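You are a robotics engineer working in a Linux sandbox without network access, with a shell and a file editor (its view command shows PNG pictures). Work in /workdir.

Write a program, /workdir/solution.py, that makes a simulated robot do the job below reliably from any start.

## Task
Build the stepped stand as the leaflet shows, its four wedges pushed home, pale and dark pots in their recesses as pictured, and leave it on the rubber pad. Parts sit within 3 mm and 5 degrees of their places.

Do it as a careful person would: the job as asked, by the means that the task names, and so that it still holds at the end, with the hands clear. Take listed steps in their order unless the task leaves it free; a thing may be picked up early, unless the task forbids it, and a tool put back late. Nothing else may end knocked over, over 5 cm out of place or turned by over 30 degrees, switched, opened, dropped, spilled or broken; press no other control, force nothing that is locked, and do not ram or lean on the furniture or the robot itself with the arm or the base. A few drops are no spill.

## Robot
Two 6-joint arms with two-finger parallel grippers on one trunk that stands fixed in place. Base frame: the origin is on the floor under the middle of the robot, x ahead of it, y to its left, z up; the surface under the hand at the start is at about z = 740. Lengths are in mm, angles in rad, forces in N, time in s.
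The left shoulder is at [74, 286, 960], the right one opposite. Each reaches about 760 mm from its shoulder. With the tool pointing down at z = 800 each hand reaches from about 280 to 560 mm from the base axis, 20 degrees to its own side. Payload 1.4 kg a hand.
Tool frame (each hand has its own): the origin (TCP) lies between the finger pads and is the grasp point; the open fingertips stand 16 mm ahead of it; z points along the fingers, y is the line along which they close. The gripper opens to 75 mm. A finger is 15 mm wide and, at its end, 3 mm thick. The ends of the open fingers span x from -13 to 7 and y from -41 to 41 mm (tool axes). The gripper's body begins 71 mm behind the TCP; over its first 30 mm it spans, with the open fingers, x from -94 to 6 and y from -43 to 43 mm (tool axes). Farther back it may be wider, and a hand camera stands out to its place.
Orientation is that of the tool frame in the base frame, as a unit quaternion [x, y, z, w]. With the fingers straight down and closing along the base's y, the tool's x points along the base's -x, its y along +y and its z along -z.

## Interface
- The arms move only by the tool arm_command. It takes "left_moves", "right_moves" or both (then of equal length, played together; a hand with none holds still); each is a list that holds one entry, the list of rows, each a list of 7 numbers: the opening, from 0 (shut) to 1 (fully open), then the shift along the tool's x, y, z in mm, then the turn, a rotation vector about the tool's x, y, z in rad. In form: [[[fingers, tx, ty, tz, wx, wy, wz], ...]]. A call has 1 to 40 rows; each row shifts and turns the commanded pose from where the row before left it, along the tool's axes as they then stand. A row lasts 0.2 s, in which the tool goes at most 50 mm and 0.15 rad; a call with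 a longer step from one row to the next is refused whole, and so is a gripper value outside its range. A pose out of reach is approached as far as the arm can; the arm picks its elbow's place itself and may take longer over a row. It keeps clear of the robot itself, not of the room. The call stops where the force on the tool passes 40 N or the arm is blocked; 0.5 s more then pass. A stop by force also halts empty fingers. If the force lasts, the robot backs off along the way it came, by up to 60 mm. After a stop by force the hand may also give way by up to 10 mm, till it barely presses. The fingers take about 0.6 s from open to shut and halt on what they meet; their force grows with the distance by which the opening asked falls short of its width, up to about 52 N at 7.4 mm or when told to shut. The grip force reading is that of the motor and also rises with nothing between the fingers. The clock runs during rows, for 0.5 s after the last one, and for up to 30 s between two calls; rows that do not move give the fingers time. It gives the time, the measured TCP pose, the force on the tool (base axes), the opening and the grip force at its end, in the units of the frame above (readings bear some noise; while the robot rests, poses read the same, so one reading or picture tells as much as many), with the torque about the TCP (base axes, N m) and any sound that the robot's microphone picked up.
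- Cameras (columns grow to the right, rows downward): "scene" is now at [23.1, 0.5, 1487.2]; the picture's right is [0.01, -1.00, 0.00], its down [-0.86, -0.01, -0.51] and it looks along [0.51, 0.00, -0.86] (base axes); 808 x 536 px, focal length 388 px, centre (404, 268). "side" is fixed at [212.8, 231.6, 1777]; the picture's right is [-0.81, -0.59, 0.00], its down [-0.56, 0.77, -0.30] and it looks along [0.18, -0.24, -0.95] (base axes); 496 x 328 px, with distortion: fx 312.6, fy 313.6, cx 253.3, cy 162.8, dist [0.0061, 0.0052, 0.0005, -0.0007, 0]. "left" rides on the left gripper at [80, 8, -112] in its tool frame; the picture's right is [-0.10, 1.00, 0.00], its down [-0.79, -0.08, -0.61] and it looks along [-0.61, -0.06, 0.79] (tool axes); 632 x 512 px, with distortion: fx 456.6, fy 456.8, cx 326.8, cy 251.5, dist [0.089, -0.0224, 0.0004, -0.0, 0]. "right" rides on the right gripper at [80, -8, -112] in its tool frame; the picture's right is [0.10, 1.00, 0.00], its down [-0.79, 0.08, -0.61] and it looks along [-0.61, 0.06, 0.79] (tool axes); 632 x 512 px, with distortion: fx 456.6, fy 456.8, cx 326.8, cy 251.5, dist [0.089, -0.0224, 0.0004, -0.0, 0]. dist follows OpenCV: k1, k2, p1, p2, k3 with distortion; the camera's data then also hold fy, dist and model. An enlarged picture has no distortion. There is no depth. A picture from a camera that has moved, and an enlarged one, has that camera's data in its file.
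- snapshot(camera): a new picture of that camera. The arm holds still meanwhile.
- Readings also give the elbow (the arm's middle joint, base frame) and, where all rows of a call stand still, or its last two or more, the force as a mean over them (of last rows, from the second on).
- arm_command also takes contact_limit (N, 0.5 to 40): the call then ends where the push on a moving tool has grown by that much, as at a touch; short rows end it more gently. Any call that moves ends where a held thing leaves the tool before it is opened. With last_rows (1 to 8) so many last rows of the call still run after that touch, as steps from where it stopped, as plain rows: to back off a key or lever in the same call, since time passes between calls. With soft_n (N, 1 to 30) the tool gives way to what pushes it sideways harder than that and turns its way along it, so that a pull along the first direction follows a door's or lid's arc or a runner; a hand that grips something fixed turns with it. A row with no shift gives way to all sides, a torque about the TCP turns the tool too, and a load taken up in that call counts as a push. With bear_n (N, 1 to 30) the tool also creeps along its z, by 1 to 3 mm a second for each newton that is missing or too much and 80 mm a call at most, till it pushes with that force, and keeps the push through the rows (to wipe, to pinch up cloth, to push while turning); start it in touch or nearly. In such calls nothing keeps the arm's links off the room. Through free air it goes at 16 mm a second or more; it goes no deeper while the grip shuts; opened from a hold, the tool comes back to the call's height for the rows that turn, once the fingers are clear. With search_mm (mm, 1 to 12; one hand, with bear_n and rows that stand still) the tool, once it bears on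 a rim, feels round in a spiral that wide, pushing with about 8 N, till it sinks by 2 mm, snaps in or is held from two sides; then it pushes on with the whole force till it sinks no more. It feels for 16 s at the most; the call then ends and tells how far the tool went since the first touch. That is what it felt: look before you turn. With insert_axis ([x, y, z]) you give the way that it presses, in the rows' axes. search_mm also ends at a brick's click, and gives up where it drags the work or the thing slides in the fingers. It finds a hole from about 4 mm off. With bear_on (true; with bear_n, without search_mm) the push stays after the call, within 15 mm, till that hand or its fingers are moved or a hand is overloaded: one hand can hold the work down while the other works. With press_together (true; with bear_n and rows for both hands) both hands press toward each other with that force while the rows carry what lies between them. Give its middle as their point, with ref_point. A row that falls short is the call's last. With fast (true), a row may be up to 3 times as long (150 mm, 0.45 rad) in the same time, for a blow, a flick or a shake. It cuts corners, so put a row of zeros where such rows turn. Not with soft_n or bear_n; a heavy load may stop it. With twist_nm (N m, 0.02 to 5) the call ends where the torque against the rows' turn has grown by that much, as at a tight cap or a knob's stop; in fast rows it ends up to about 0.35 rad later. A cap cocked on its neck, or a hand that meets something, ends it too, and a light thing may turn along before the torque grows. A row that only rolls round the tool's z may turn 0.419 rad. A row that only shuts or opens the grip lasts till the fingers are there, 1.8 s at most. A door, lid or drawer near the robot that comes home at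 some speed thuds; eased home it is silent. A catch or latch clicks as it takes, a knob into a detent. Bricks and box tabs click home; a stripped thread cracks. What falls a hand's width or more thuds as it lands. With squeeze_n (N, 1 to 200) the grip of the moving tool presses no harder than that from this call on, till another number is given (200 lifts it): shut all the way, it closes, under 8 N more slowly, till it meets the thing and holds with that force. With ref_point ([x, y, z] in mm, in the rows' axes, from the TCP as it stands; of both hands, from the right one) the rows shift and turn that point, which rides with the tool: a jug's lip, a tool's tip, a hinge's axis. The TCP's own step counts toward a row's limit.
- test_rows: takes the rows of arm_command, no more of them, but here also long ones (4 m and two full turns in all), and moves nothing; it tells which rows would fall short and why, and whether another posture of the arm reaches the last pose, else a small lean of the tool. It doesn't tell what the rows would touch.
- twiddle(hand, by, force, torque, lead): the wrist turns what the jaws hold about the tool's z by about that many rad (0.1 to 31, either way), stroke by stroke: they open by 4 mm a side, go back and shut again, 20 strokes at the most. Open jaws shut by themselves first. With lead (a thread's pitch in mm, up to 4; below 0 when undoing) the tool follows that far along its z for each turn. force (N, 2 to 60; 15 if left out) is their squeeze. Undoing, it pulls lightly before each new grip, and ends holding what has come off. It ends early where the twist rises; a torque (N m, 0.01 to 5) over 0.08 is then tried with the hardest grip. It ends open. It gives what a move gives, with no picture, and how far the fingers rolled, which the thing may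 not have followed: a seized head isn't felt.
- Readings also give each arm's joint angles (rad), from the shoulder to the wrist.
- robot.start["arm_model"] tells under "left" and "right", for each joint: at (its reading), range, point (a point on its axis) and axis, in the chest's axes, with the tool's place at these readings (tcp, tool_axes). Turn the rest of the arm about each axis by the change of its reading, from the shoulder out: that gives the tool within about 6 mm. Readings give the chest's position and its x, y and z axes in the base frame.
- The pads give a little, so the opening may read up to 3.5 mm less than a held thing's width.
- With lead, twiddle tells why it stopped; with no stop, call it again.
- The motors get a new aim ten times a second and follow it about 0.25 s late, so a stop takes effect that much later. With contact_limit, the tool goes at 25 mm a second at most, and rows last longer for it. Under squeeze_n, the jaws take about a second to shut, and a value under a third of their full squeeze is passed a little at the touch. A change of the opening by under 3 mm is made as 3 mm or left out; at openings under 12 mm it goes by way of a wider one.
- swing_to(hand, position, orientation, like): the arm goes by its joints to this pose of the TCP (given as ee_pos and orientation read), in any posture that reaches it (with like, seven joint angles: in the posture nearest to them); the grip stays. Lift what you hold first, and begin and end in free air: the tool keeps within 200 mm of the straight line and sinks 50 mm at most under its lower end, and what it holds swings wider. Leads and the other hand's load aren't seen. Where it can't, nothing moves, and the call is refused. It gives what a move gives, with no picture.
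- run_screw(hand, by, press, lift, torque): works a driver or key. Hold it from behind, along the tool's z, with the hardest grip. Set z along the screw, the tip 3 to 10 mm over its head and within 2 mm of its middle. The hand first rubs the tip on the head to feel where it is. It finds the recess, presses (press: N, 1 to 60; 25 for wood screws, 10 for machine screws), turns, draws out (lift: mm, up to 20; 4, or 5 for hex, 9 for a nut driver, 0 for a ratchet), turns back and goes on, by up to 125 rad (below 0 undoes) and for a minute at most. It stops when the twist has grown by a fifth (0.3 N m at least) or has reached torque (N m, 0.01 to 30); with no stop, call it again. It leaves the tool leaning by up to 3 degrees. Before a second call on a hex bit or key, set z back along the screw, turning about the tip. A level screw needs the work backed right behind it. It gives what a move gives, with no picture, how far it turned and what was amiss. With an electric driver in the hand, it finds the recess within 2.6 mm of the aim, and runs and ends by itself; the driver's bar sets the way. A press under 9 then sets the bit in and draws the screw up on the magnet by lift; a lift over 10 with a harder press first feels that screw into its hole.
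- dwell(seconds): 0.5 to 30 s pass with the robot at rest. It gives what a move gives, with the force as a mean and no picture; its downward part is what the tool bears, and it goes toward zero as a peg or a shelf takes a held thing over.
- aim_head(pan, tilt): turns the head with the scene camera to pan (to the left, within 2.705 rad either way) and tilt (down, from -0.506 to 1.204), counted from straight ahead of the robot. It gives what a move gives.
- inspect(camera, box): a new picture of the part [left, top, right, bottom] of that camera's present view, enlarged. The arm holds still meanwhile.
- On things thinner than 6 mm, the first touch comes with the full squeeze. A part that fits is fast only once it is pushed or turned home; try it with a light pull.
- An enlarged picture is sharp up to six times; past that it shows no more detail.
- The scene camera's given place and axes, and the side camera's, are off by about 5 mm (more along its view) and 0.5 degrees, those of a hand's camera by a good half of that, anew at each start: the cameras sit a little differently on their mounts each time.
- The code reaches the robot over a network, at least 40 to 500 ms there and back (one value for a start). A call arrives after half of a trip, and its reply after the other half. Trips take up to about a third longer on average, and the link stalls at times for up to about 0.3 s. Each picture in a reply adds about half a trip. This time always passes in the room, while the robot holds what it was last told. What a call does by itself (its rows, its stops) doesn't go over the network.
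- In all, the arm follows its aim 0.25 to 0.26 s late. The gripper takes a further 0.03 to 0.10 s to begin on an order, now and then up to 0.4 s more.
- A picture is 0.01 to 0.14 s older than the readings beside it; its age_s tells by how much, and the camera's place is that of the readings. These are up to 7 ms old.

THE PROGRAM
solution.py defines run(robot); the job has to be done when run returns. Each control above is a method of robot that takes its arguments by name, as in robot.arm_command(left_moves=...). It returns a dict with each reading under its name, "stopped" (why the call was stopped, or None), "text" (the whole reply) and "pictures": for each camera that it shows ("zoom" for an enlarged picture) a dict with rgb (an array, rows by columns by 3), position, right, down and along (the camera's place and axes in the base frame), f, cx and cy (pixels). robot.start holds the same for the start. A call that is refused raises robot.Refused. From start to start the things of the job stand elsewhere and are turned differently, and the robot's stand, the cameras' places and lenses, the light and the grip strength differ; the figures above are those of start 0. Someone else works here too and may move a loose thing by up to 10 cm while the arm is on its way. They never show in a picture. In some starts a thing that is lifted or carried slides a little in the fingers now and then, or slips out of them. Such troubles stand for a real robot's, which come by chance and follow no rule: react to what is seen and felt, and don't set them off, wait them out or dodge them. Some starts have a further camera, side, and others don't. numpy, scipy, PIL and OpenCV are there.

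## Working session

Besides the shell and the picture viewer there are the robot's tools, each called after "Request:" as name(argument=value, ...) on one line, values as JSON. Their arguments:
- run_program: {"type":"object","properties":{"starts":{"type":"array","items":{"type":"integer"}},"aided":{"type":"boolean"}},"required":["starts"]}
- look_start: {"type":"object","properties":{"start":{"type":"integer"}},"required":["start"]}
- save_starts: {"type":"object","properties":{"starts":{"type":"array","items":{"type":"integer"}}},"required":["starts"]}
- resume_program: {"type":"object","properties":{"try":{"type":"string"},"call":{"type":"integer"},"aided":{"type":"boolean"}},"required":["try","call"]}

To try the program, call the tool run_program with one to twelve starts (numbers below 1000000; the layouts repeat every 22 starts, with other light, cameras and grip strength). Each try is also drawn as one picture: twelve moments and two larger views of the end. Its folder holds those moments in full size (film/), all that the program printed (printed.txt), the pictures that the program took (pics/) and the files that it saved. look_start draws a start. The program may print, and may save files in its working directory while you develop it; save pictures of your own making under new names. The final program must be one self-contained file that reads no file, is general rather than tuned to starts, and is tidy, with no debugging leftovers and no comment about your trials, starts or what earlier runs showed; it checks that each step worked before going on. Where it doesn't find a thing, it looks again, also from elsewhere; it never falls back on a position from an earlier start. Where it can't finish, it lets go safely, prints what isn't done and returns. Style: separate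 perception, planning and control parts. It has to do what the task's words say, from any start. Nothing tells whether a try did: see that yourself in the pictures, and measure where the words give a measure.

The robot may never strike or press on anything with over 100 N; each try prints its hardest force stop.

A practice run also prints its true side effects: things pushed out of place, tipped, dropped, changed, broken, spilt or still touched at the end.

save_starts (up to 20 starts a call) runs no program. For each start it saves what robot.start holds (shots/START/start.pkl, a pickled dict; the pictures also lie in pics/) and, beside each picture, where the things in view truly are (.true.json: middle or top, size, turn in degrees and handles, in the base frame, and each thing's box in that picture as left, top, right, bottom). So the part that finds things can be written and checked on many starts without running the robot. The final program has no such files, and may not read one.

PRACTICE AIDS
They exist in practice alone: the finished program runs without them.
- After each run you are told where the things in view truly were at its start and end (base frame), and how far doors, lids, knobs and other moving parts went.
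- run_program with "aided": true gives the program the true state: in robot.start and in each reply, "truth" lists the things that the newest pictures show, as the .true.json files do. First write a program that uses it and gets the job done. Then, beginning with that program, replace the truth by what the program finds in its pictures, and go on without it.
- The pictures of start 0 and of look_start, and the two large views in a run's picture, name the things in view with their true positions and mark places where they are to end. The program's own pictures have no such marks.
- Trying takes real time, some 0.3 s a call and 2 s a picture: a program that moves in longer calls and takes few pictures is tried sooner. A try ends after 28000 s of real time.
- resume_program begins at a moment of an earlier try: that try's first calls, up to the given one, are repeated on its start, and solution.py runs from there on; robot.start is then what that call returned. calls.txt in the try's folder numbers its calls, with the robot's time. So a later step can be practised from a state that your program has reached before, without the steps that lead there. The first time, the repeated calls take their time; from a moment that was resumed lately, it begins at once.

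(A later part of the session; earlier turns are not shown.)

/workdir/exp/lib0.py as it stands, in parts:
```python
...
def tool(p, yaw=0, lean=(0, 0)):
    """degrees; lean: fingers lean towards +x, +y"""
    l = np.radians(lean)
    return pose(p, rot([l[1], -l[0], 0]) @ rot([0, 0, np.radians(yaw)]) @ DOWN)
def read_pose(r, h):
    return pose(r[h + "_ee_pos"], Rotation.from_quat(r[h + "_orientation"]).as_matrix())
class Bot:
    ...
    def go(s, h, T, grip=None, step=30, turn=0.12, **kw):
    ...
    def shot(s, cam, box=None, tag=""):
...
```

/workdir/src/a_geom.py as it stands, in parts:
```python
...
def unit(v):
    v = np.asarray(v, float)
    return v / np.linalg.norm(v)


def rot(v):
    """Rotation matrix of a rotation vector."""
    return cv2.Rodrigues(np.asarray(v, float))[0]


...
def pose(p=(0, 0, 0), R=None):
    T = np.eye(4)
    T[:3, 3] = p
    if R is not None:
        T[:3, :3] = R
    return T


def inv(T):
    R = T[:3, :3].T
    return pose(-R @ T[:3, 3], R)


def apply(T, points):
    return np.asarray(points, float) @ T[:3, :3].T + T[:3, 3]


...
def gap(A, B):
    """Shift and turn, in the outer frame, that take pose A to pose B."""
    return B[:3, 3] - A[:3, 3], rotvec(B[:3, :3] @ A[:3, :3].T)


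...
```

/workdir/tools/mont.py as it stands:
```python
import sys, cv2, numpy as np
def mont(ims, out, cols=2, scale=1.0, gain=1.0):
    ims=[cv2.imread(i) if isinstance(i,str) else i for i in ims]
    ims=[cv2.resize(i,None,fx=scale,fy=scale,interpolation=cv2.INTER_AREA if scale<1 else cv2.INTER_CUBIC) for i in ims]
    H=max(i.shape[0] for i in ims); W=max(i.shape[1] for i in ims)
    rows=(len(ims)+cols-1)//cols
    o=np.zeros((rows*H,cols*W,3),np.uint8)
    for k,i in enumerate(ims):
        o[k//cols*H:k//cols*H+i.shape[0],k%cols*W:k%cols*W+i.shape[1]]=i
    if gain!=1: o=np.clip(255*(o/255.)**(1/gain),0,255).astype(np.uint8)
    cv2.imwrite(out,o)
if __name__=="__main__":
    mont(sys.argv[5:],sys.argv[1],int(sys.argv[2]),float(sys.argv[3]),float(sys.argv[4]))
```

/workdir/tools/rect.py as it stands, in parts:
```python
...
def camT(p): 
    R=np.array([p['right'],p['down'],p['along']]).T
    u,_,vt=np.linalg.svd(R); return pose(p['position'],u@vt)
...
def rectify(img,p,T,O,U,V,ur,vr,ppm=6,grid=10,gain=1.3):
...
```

View /workdir/pics/a.png

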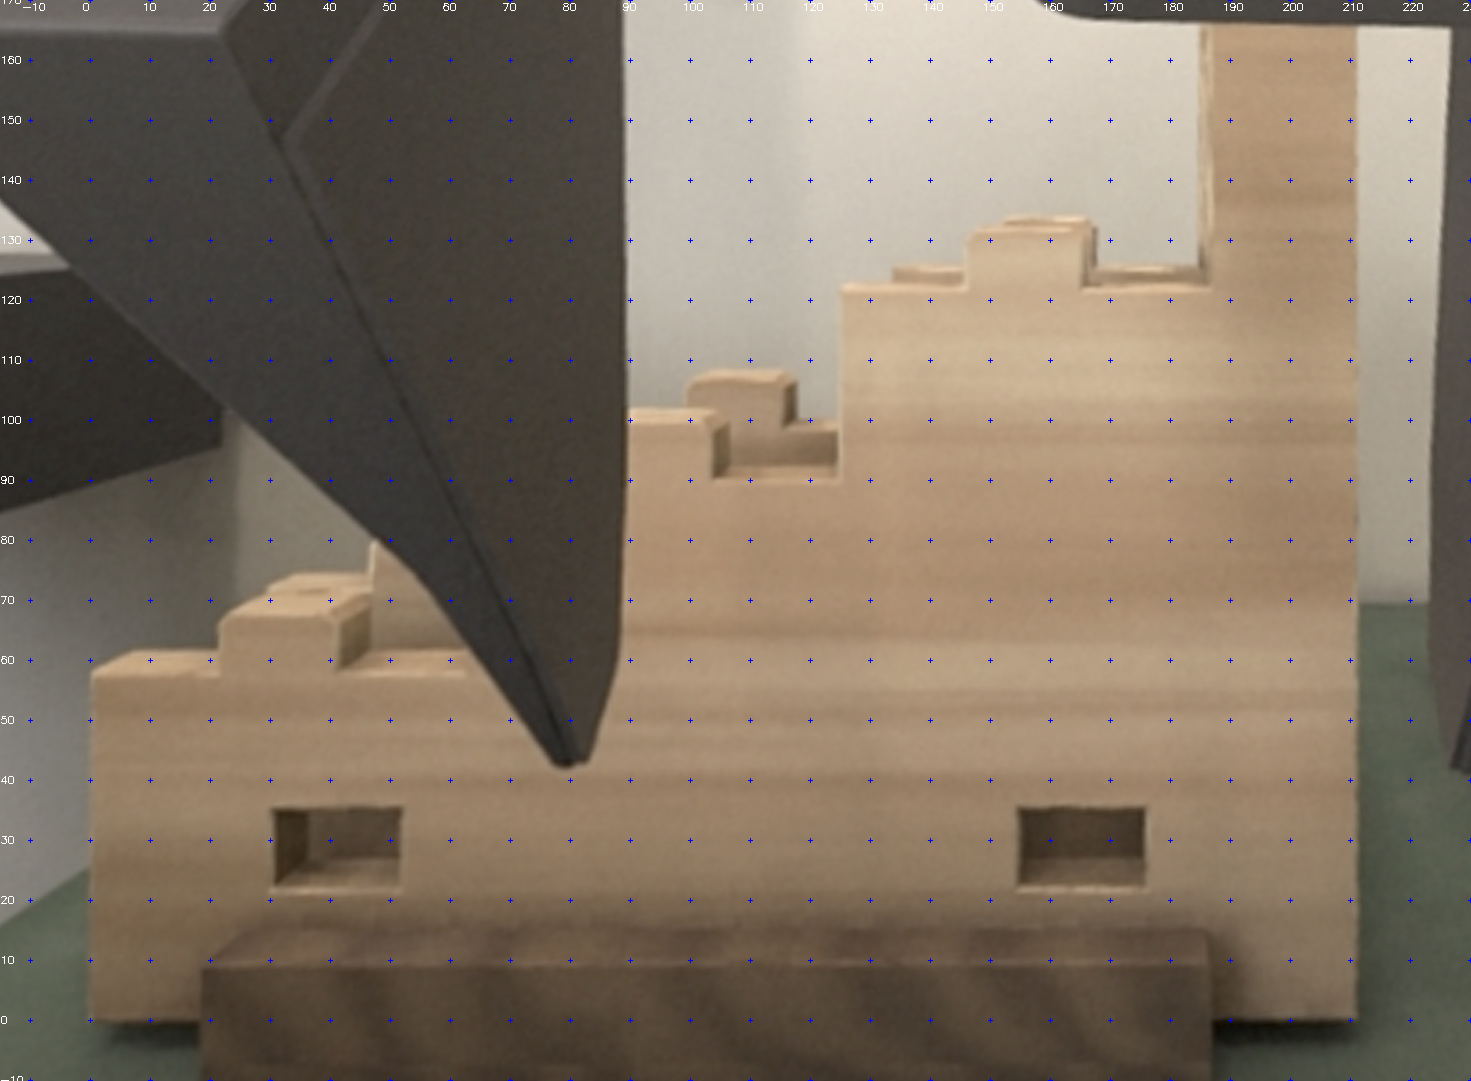

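View /workdir/pics/b.png

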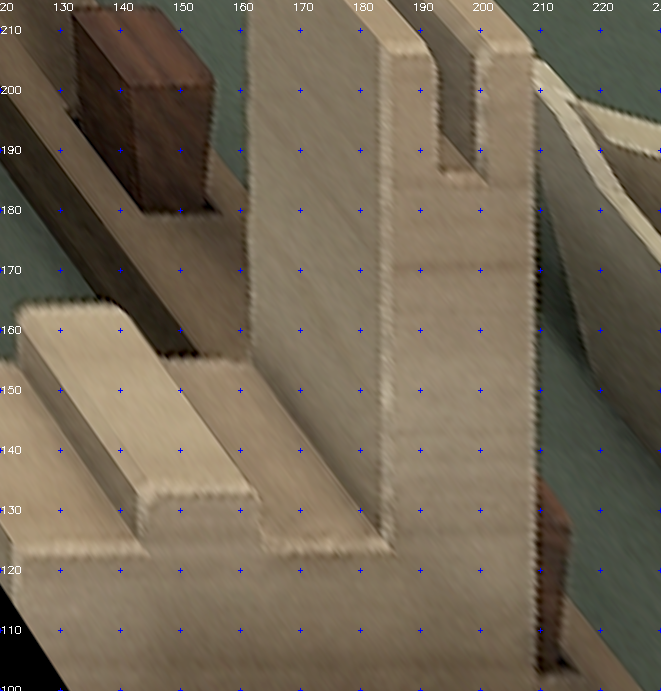

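```bash
cd /workdir
cat > src/b_kin.py <<'EOF'


class Kinematics:
    """Closed-form kinematics of one arm: a yaw joint, three pitch joints and a two-joint wrist."""

    def __init__(self, model, chest):
        keep = [0, 1, 3, 4, 5, 6]
        self.at = np.array(model["at"])[keep]
        self.limits = np.array(model["range"])[keep]
        self.points = np.array(model["point"])[keep] + chest
        self.axes = np.array([unit(model["axis"][i]) for i in keep])
        u, _, vt = np.linalg.svd(np.array(model["tool_axes"]).T)
        self.home = pose(np.array(model["tcp"]) + chest, u @ vt)
        p, a = self.points, self.axes
        wrist = p[4] + a[4] * ((p[5] - p[4]) @ a[4])
        self.wrist_in_tool = apply(inv(self.home), wrist)
        self.base = p[0]
        out = np.cross(a[1], Z)
        self.shoulder = np.array([(p[1] - p[0]) @ out, p[1][2]])
        self.lengths = [np.linalg.norm(v) for v in (p[2] - p[1], p[3] - p[2], wrist - p[3])]
        self.bend = math.atan2((p[3] - p[2]) @ out, (p[3] - p[2])[2]) - self.at[1] - self.at[2]
        self.signs = np.sign([a[0][2], a[4] @ out, -a[5] @ self.home[:3, 2]])

    def frames(self, q):
        """The motion of each link from the model's posture to posture q."""
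        T, result = np.eye(4), []
        for p, a, angle in zip(self.points, self.axes, np.asarray(q) - self.at):
            R = rot(a * angle)
            T = T @ pose(p - R @ p, R)
            result.append(T)
        return result

    def forward(self, q):
        return self.frames(q)[-1] @ self.home

    def joint_places(self, q):
        return np.array([apply(T, p) for T, p in zip(self.frames(q), self.points)])

    def jacobian(self, q):
        frames = self.frames(q)
        tcp = (frames[-1] @ self.home)[:3, 3]
        axes = np.array([T[:3, :3] @ a for T, a in zip(frames, self.axes)])
        places = np.array([apply(T, p) for T, p in zip(frames, self.points)])
        return np.vstack([np.cross(axes, tcp - places).T, axes.T])

    def inverse(self, T):
        """Joint angles for a tool pose, or None where it is too far or too near."""
        wrist = apply(T, self.wrist_in_tool)
        dx, dy = wrist[:2] - self.base[:2]
        heading = math.atan2(dy, dx)
        out = np.array([math.cos(heading), math.sin(heading), 0.0])
        side = np.array([-out[1], out[0], 0.0])
        z = T[:3, 2]
        pitch = math.atan2(z @ out, z[2]) % (2 * math.pi)
        upper, fore, drop = self.lengths
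        r = math.hypot(dx, dy) - self.shoulder[0] - drop * math.sin(pitch)
        h = wrist[2] - self.shoulder[1] - drop * math.cos(pitch)
        c = (r * r + h * h - upper ** 2 - fore ** 2) / (2 * upper * fore)
        if abs(c) >= 1:
            return None
        elbow = math.acos(c)
        q2 = math.atan2(r, h) - math.atan2(fore * math.sin(elbow), upper + fore * c)
        q3 = elbow - self.bend
        swing = math.asin(max(-1.0, min(1.0, z @ side)))
        back = math.cos(pitch) * out - math.sin(pitch) * Z
        roll = math.atan2(np.cross(back, T[:3, 0]) @ z, back @ T[:3, 0])
        return np.array([self.signs[0] * heading, q2, q3, pitch - q2 - q3,
                         math.pi / 2 + self.signs[1] * swing, -self.signs[2] * roll])

    def slack(self, T):
        """How far, in rad, the posture for a pose keeps from the joints' ends; below 0 if out of reach."""
        q = self.inverse(T)
        if q is None:
            return -1.0
        straight = 0.5 * (q[2] + self.bend - 0.15)
        return float(min((q - self.limits[:, 0]).min(), (self.limits[:, 1] - q).min(), straight))
EOF
cat > tools/k1.py <<'EOF'
import pickle
exec(open('/workdir/src/a_geom.py').read()+open('/workdir/src/b_kin.py').read()+open('/workdir/exp/lib0.py').read())
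s=pickle.load(open('/workdir/shots/7/start.pkl','rb'))
K={h:Kinematics(s['arm_model'][h],np.array(s['chest position'])) for h in ('left','right')}
if __name__=='__main__':
  L=pickle.load(open('/workdir/runs/004_start7/log.pkl','rb'))
  for h in K:
    k=K[h]; print(k.wrist_in_tool,k.lengths,k.bend,k.signs,k.shoulder)
    for l in L[7:18]:
        if l['cam']!=h: continue
        T=read_pose(l['r'],h); q=np.array(l['r'][h+'_joint angles'])[[0,1,3,4,5,6]]
        d,w=gap(k.forward(q),T)
        print(np.round(k.inverse(T)-q,3),np.round(d,1),np.round(w,3))
EOF
python3 tools/k1.py
python3 - <<'EOF'
import json,glob
for i in range(20):
    seen={}
    for f in glob.glob(f'/workdir/shots/{i}/pics/*.true.json'):
        for t in json.load(open(f))['things']:
            seen[(t['name'],tuple(t.get('centre',t.get('top'))))]=t
    pad=[t for t in seen.values() if 'pad' in t['name']][0]['top']
    def rel(n): return [(int(t['centre'][0]-pad[0]),int(t['centre'][1]-pad[1]),int(t['yaw'])) for t in seen.values() if n in t['name']]
    print(i,pad[:2],'str',rel('stretcher'),'sh',sorted(rel('shelf')),'pots',sorted([(a,b) for a,b,c in rel('pot')]), rel('board')[:1], rel('wedge')[:1], [t['name'] for t in seen.values() if not any(k in t['name'] for k in ('pad','pot','shelf','wedge','stretcher','side board'))])
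EOF
```

```text
[-4.40222831e+01  1.71667296e-02 -1.66315701e+02] [np.float64(264.0397129221285), np.float64(252.27251138401908), np.float64(73.98984135988914)] -0.2400147914772015 [-1.  1.  1.] [ 20.02014073 960.        ]
[-0.    -0.001  0.001  0.001 -0.001 -0.001] [-0.3 -0.   0.1] [-0.001  0.001 -0.001]
[-0.001 -0.001  0.001 -0.002 -0.001 -0.002] [0.4 0.3 0.3] [-0.    -0.002 -0.001]
[ 0.001 -0.002  0.002 -0.002 -0.001  0.   ] [-0.1 -0.5  0.3] [-0.001 -0.001 -0.001]
[ 0.001 -0.001  0.002 -0.001  0.002 -0.002] [-0.3  0.2 -0.2] [ 0.003 -0.001 -0.002]
[ 0.001  0.001 -0.001  0.001 -0.001 -0.001] [-0.5 -0.5 -0.4] [ 0.     0.002 -0.002]
[-0.    -0.001  0.     0.001 -0.003 -0.002] [-0.1 -0.2  0.6] [-0.002  0.    -0.002]
[-0.001 -0.001  0.002 -0.002 -0.002  0.001] [ 0.1  0.1 -0. ] [-0.002  0.001  0.001]
[ 0.    -0.001  0.001 -0.002  0.002 -0.   ] [ 0.2 -0.1  0. ] [ 0.001 -0.002  0.   ]
[-4.39203912e+01  3.13085287e-02 -1.66286584e+02] [np.float64(264.00155302573506), np.float64(252.21209328658296), np.float64(73.97396231982091)] -0.24001318966549445 [ 1. -1. -1.] [ 19.99049713 960.        ]
[-0.001  0.001 -0.001  0.001  0.    -0.   ] [ 0.  -0.5 -0.1] [-0.     0.001 -0.001]
[-0.001 -0.001  0.     0.001 -0.001 -0.001] [-0.2 -0.5  0.4] [ 0.001  0.    -0.   ]
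[ 0.    -0.001  0.    -0.    -0.001 -0.001] [0.2 0.2 0.4] [ 0.    -0.001  0.002]
0 [415.0, 0.0] str [(152, 265, -90), (216, 211, -91)] sh [(-99, 274, -95), (-12, 262, -90), (76, 262, -90)] pots [(-114, -360), (-32, -283), (46, -361), (68, -289), (157, -185)] [(-16, -179, 0)] [(155, -259, 0)] []
1 [415.0, -50.0] str [(156, 269, -87), (213, 244, -89)] sh [(-102, 266, -94), (-12, 262, -90), (85, 287, -92)] pots [(-118, -286), (-85, -390), (9, -372), (172, -165)] [(-15, -179, 0)] [(155, -259, 0)] []
2 [415.0, -50.0] str [(159, 271, -88), (214, 265, -90)] sh [(-110, 271, -93), (-8, 272, -94), (76, 262, -90)] pots [(-113, -338), (-35, -332), (-2, -415), (57, -325), (175, -165)] [(-16, -179, 0)] [(155, -259, 0)] []
3 [315.0, -100.0] str [(153, 271, -89), (255, 192, -90)] sh [(-105, 268, -89), (-12, 263, -94), (76, 262, -90)] pots [(-111, -398), (-37, -319), (65, -408), (68, -311)] [(-15, -179, 0)] [(155, -259, 0)] []
4 [415.0, 0.0] str [(161, 254, -89), (211, 274, -90)] sh [(-102, 268, -90), (-6, 265, -93), (83, 277, -89)] pots [(-128, -316), (-38, -361), (167, -157), (295, -237)] [(-16, -179, 0)] [(155, -259, 0)] []
5 [365.0, -50.0] str [(158, 274, -87), (224, 245, -89)] sh [(-93, 265, -89), (-5, 273, -89), (76, 262, -90)] pots [(-101, -413), (22, -345), (152, -190), (274, -262)] [(-16, -179, 0)] [(155, -259, 0)] []
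6 [365.0, 0.0] str [(157, 248, -87), (212, 299, -91)] sh [(-119, 261, -91), (-12, 260, -91), (77, 291, -96)] pots [(-103, -300), (-7, -325), (184, -188), (248, -289)] [(-16, -179, 0)] [(155, -259, 0)] []
7 [415.0, 0.0] str [(152, 265, -90), (206, 272, -93)] sh [(-100, 262, -90), (-12, 262, -90), (70, 274, -94)] pots [(-108, -285), (-96, -389), (-26, -309), (156, -187)] [(-16, -179, 0)] [(155, -259, 0)] []
8 [415.0, 0.0] str [(154, 252, -88), (214, 254, -90)] sh [(-101, 260, -90), (-1, 266, -90), (83, 261, -88)] pots [(-98, -396), (-92, -298), (-21, -383), (14, -301)] [(-16, -179, 0)] [(155, -259, 0)] []
9 [365.0, -50.0] str [(153, 270, -89), (222, 209, -87)] sh [(-88, 262, -90), (-7, 260, -87), (77, 273, -89)] pots [(-126, -291), (-34, -281), (43, -384), (222, -309)] [(-15, -179, 0)] [(155, -259, 0)] []
10 [415.0, -50.0] str [(142, 152, 89), (236, 304, -87)] sh [(-92, 260, -87), (-2, 260, -88), (79, 282, -90)] pots [(-108, -415), (-102, -326), (-20, -377), (70, -327), (287, -370)] [(-15, -179, 0)] [(155, -259, 0)] []
11 [415.0, 0.0] str [(155, 251, -90), (226, 313, -93)] sh [(-108, 271, -85), (-12, 262, -90), (82, 269, -85)] pots [(-130, -396), (-120, -314), (-14, -377), (306, -379)] [(-16, -179, 0)] [(155, -259, 0)] []
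12 [415.0, -50.0] str [(158, 259, -93), (214, 265, -90)] sh [(-104, 272, -87), (-5, 275, -91), (76, 262, -90)] pots [(-121, -349), (-35, -322), (60, -393), (152, -412)] [(-15, -179, 0)] [(155, -259, 0)] []
13 [365.0, -100.0] str [(138, 262, -89), (205, 278, -92)] sh [(-100, 262, -90), (-1, 266, -92), (76, 262, -90)] pots [(-124, -302), (-94, -383), (-2, -294), (22, -372)] [(-15, -179, 0)] [(155, -259, 0)] []
14 [415.0, -100.0] str [(161, 269, -89), (221, 285, -87)] sh [(-109, 270, -86), (-12, 275, -83), (76, 262, -90)] pots [(-108, -302), (-42, -380), (-16, -293), (221, -188)] [(-15, -179, 0)] [(155, -259, 0)] []
15 [315.0, 0.0] str [(152, 265, -90), (233, 113, 91)] sh [(-112, 263, -94), (-3, 264, -88), (89, 288, -92)] pots [(-84, -319), (162, -156), (241, -284), (248, -379)] [(-15, -179, 0)] [(155, -259, 0)] []
16 [415.0, 0.0] str [(148, 267, -93), (216, 186, -87)] sh [(-115, 266, -91), (-21, 267, -90), (73, 266, -91)] pots [(-124, -385), (-119, -299), (75, -344), (273, -295)] [(-16, -179, 0)] [(155, -259, 0)] []
17 [365.0, -50.0] str [(149, 263, -92), (206, 250, -92)] sh [(-108, 274, -96), (-12, 262, -90), (72, 263, -88)] pots [(-110, -400), (-105, -291), (-26, -402), (55, -361)] [(-15, -179, 0)] [(155, -259, 0)] []
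18 [415.0, 0.0] str [(156, 258, -93), (214, 265, -90)] sh [(-99, 271, -88), (-12, 262, -90), (76, 264, -94)] pots [(-108, -333), (-13, -330), (66, -366), (252, -399), (260, -273)] [(-16, -179, 0)] [(155, -259, 0)] []
19 [365.0, -50.0] str [(149, 268, -92), (203, 255, -91)] sh [(-100, 270, -85), (-9, 266, -86), (80, 272, -90)] pots [(-18, -320), (64, -375), (84, -288), (175, -183), (290, -336)] [(-16, -179, 0)] [(155, -259, 0)] []
```

```bash
cd /workdir; cat >> exp/lib0.py <<'EOF'
def axes_pose(p, z, y):
    z = unit(z); y = unit(np.asarray(y, float) - z * (z @ np.asarray(y, float)))
    return pose(p, np.array([np.cross(y, z), y, z]).T)
def box_at(pic, P, half=67):
    q = np.array(P) - pic["position"]; d = q @ pic["along"]
    u = pic["f"] * (q @ pic["right"]) / d + pic["cx"]; v = pic["f"] * (q @ pic["down"]) / d + pic["cy"]
    return [u - half, v - half * 2 / 3, u + half, v + half * 2 / 3]
EOF
cat > tools/k2.py <<'EOF'
from k1 import *
v=unit(np.array([350,50,1020])-np.array([22,0,1486]))
for name,T in (('side+',axes_pose((350,-20,1020),(0,-1,0),v)),('side-',axes_pose((350,-20,1020),(0,-1,0),-v)),('top',axes_pose((350,-20,1020),(0,-1,0),np.cross(v,(0,-1,0)))),('top-',axes_pose((350,-20,1020),(0,-1,0),-np.cross(v,(0,-1,0))))):
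    print(name,K['left'].inverse(T),K['left'].slack(T),np.round(T[:3,0],2))
for T in (tool((260,-400,990)),tool((300,-400,1000),0,(15,0))): print(K['right'].inverse(T),K['right'].slack(T))
for T in (tool((400,-100,840),-90,(0,-45)),tool((460,-260,880),90,(0,30)),tool((470,-330,850),30,(30,0))): print(K['right'].inverse(T),K['right'].slack(T))
EOF
cd tools; python3 k2.py
```

```text
side+ [ 0.44063461  0.29730916  2.23765841 -0.96417124  0.44063461  0.95748267] 0.40572460503554475 [-0.82 -0.   -0.58]
side- [ 0.54431901  0.29234149  2.56319006 -1.28473522  0.54431901 -2.18410998] -0.12461997948531289 [0.82 0.   0.58]
top [ 0.45362959  0.468727    2.33689873 -1.23482941  0.45362959  2.528279  ] -0.4687890008993776 [-0.58  0.    0.82]
top- [ 0.52623519  0.08687764  2.44757936 -0.96366067  0.52623519 -0.61331365] 0.4913251862072392 [ 0.58  0.   -0.82]
[-0.38910542 -0.03259143  1.81802595  1.35615813  1.57079633 -0.38910542] 0.17973187391007328
[-0.39573906 -0.1127861   1.83834409  1.17365541  1.47085784 -0.38355792] 0.3622345926230224
[0.70035401 0.97770861 1.06000813 1.67636679 2.14202231 2.44357586] -0.3840858561456191
[-0.01277129  0.54545455  1.52910403  1.07440725  1.04724463 -1.58554308] 0.4614827526888772
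[-0.02227338  0.33910338  2.02195509  0.25704282  1.55966033 -0.54288888] 0.8159709480371676
```

```bash
cd /workdir; cat > exp/e2.py <<'EOF'
def run(robot):
    b = Bot(robot); sc = robot.start["pictures"]["scene"]
    b.go("right", tool((300, -400, 1000), 0, (15, 0)))
    v = unit(np.array([350, 50, 1020]) - np.array([22, 0, 1486]))
    b.go("left", tool((350, 200, 1000), -45, (0, -30)))
    for T in (axes_pose((350, -20, 1020), (0, -1, 0), v), axes_pose((350, -20, 1020), (0, -1, 0), -np.cross(v, (0, -1, 0)))):
        b.go("left", T, grip=1); b.go("left", T)
        b.shot("scene", box_at(sc, apply(T, (0, 0, -80)), 100))
        b.shot("scene", box_at(sc, apply(T, (0, 0, -230)), 130))
        b.go("left", T, grip=0.16); b.go("left", T); b.go("left", T)
        b.shot("scene", box_at(sc, apply(T, (0, 0, -80)), 100))
    b.go("left", tool((350, 200, 1000), -45, (0, -30)), grip=1)
    # sign and pad from the side
    b.go("left", tool((520, 130, 880), -70, (10, -25))); b.shot("left")
    b.go("left", tool((300, 400, 980), 0, (15, 0)))
    # wedges from the side
    b.go("right", tool((400, -330, 1000)))
    b.go("right", tool((500, -360, 860), 0, (20, 0)), grip=1); b.shot("right"); b.shot("right", [150, 50, 450, 300])
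    b.go("right", tool((545, -361, 810), 0, (35, 0)), grip=0.33); b.shot("right"); b.shot("right", [230, 60, 430, 260])
    b.go("right", tool((568, -361, 778), 0, (35, 0))); b.shot("right"); b.shot("right", [230, 100, 430, 300])
    b.shot("scene", box_at(sc, (570, -330, 765)))
EOF
cat src/a_geom.py exp/lib0.py exp/e2.py > solution.py
```

```text
(no output)
```

Request:
run_program(starts=[7], aided=true)

```text
start 7: the program ran to its end; ended at 32 s after 33 calls; force stops 0; side effects: none; picture: runs/005_start7/film.png
truly, at the start (base frame, mm): rubber pad top [415.0, 0.0, 744.0], turned -90.0 degrees; stepped side board middle [399.0, -179.0, 847.0], turned 0.0 degrees; stepped side board middle [399.0, -231.0, 847.0], turned 0.0 degrees; tenoned stretcher middle [567.0, 265.0, 746.0], turned -90.0 degrees; tenoned stretcher middle [621.0, 272.0, 746.0], turned -93.0 degrees; wedge middle [570.0, -259.0, 765.0], turned 0.0 degrees; wedge middle [570.0, -293.0, 765.0], turned 0.0 degrees; wedge middle [570.0, -327.0, 765.0], turned 0.0 degrees; wedge middle [570.0, -361.0, 765.0], turned 0.0 degrees; step shelf middle [315.0, 262.0, 745.0], turned -90.0 degrees; pale little pot middle [307.0, -285.0, 768.0], turned -104.0 degrees; dark little pot middle [319.0, -389.0, 768.0], turned -15.0 degrees; step shelf middle [403.0, 262.0, 745.0], turned -90.0 degrees; dark little pot middle [389.0, -309.0, 768.0], turned -79.0 degrees; pale little pot middle [571.0, -187.0, 768.0], turned 27.0 degrees; step shelf middle [485.0, 274.0, 745.0], turned -94.0 degrees
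truly, at the end (base frame, mm): rubber pad top [415.0, 0.0, 744.0], turned -90.0 degrees; stepped side board middle [399.0, -179.0, 847.0], turned 0.0 degrees; stepped side board middle [399.0, -231.0, 847.0], turned 0.0 degrees; tenoned stretcher middle [567.0, 265.0, 746.0], turned -90.0 degrees; tenoned stretcher middle [621.0, 272.0, 746.0], turned -93.0 degrees; wedge middle [570.0, -259.0, 765.0], turned 0.0 degrees; wedge middle [570.0, -293.0, 765.0], turned 0.0 degrees; wedge middle [570.0, -327.0, 765.0], turned 0.0 degrees; wedge middle [570.0, -361.0, 765.0], turned 0.0 degrees; step shelf middle [315.0, 262.0, 745.0], turned -90.0 degrees; pale little pot middle [307.0, -285.0, 768.0], turned -104.0 degrees; dark little pot middle [319.0, -389.0, 768.0], turned -15.0 degrees; step shelf middle [403.0, 262.0, 745.0], turned -90.0 degrees; dark little pot middle [389.0, -309.0, 768.0], turned -79.0 degrees; pale little pot middle [571.0, -187.0, 768.0], turned 27.0 degrees; step shelf middle [485.0, 274.0, 745.0], turned -94.0 degrees
.7, -1.7] open 74.9 []
left [ 350.  -20. 1020.] err [-0.2 -0.2  2.9] [-0.3 -0.3  0. ] q [0.442, 0.293, 0.0, 2.236, -0.969, 0.44, 0.962] F [-1.1, -0.4, 1.3] open 74.9 []
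left [ 350.  -20. 1020.] err [ 0.  -0.1  3. ] [-0.3 -0.3  0. ] q [0.442, 0.293, 0.0, 2.236, -0.969, 0.44, 0.96] F [-0.1, 1.0, -0.3] open 74.9 []
left [ 350.  -20. 1020.] err [-0.8  0.2 -0.2] [ 0.2 -0.2  0. ] q [0.442, 0.291, 0.0, 2.241, -0.956, 0.442, 0.949] F [0.4, -0.2, -0.8] open 12.2 []
left [ 350.  -20. 1020.] err [-0.8  0.2 -0.2] [ 0.2 -0.2  0. ] q [0.442, 0.291, 0.0, 2.241, -0.956, 0.442, 0.949] F [0.7, -1.3, -0.2] open 12.2 []
left [ 350.  -20. 1020.] err [-0.8  0.2 -0.2] [ 0.2 -0.2  0. ] q [0.442, 0.291, 0.0, 2.241, -0.956, 0.442, 0.949] F [0.2, 0.1, -0.3] open 12.2 []
left [ 350.  -20. 1020.] err [ 0.1  1.3 -0.1] [-0.   0.3 -0.3] q [0.52, 0.087, 0.0, 2.445, -0.962, 0.517, -0.607] F [-1.6, 1.1, 0.5] open 74.9 []
left [ 350.  -20. 1020.] err [-0.4  0.8 -0.1] [ 0.   0.3 -0.3] q [0.522, 0.087, 0.0, 2.445, -0.962, 0.517, -0.607] F [0.0, 0.0, 0.7] open 74.9 []
left [ 350.  -20. 1020.] err [ 0.2  0.7 -0.5] [0.1 0.1 0. ] q [0.525, 0.086, 0.0, 2.449, -0.962, 0.527, -0.614] F [0.9, 0.4, 0.1] open 12.2 []
left [ 350.  -20. 1020.] err [ 0.2  0.7 -0.5] [0.1 0.1 0. ] q [0.525, 0.086, 0.0, 2.449, -0.962, 0.527, -0.614] F [-0.9, 0.5, -0.1] open 12.2 []
left [ 350.  -20. 1020.] err [ 0.2  0.7 -0.5] [0.  0.2 0.1] q [0.525, 0.086, 0.0, 2.449, -0.962, 0.527, -0.614] F [0.1, -0.4, -0.9] open 12.2 []
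left [ 350.  200. 1000.] err [-2.1 -1.2  0.4] [-0.3 -0.5 -0.3] q [0.138, 0.164, 0.0, 1.593, 1.299, 1.047, -0.634] F [-2.9, 0.3, -1.3] open 74.9 []
left [520. 130. 880.] err [1.4 0.7 1.4] [-0.7 -0.2  0.2] q [0.293, 0.719, 0.0, 1.248, 0.86, 1.201, -0.866] F [-4.7, 0.8, -0.5] open 74.9 []
left [300. 400. 980.] err [ 0.3 -0.4 -2.9] [-0.5  0.1 -0.4] q [-0.398, -0.112, 0.0, 1.927, 1.087, 1.463, -0.393] F [-0.6, 0.3, -0.5] open 74.9 []
right [ 400. -330. 1000.] err [ 0.1 -0.5 -0.2] [-0.1  0.   0.3] q [-0.079, 0.457, 0.0, 1.182, 1.503, 1.573, -0.084] F [-4.1, 0.8, -0.8] open 74.9 []
right [ 500. -360.  860.] err [0.8 1.3 2.2] [-0.2 -0.   0.1] q [-0.136, 0.578, 0.0, 1.548, 0.668, 1.529, -0.131] F [3.4, -0.6, 0.3] open 74.9 []
right [ 545. -361.  810.] err [1.  1.  1.8] [-0.2 -0.3  0.3] q [-0.138, 0.637, 0.0, 1.758, 0.138, 1.492, -0.119] F [2.5, -0.2, -1.6] open 24.2 []
right [ 568. -361.  778.] err [-0.8 -0.3  0.2] [-0.1  0.1  0.1] q [-0.136, 0.778, 0.0, 1.655, 0.103, 1.494, -0.112] F [-3.2, 1.3, 1.0] open 24.2 []
```

```bash
cd /workdir/tools; cat > m3.py <<'EOF'
from rect import *
from mont import mont
exec(open('/workdir/exp/lib0.py').read())
d='/workdir/runs/005_start7/'
L=pickle.load(open(d+'log.pkl','rb')); P=[l['pic'] for l in L]; I=[cv2.imread(d+'s%03d.png'%i) for i in range(len(L))]
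o=[]
for i,ax in ((0,0),(3,1),(5,1),(1,0)):
    T=read_pose(L[i]['r'],'left')
    if i==1: o.append(rectify(I[i],P[i],camT(P[i]),T[:3,3],-T[:3,2],T[:3,ax],(80,380),(-140,100),ppm=2.6,gain=2.0,grid=20))
    else: o.append(rectify(I[i],P[i],camT(P[i]),T[:3,3],-T[:3,2],T[:3,ax],(-30,200),(-115,115) if ax==0 else (-100,100),ppm=3.4,gain=2.0))
mont(o,'/workdir/pics/a.png',2)
mont(I[6:],'/workdir/pics/b.png',3,0.8,1.3)
EOF
python3 m3.py
```

```text
(no output)
```

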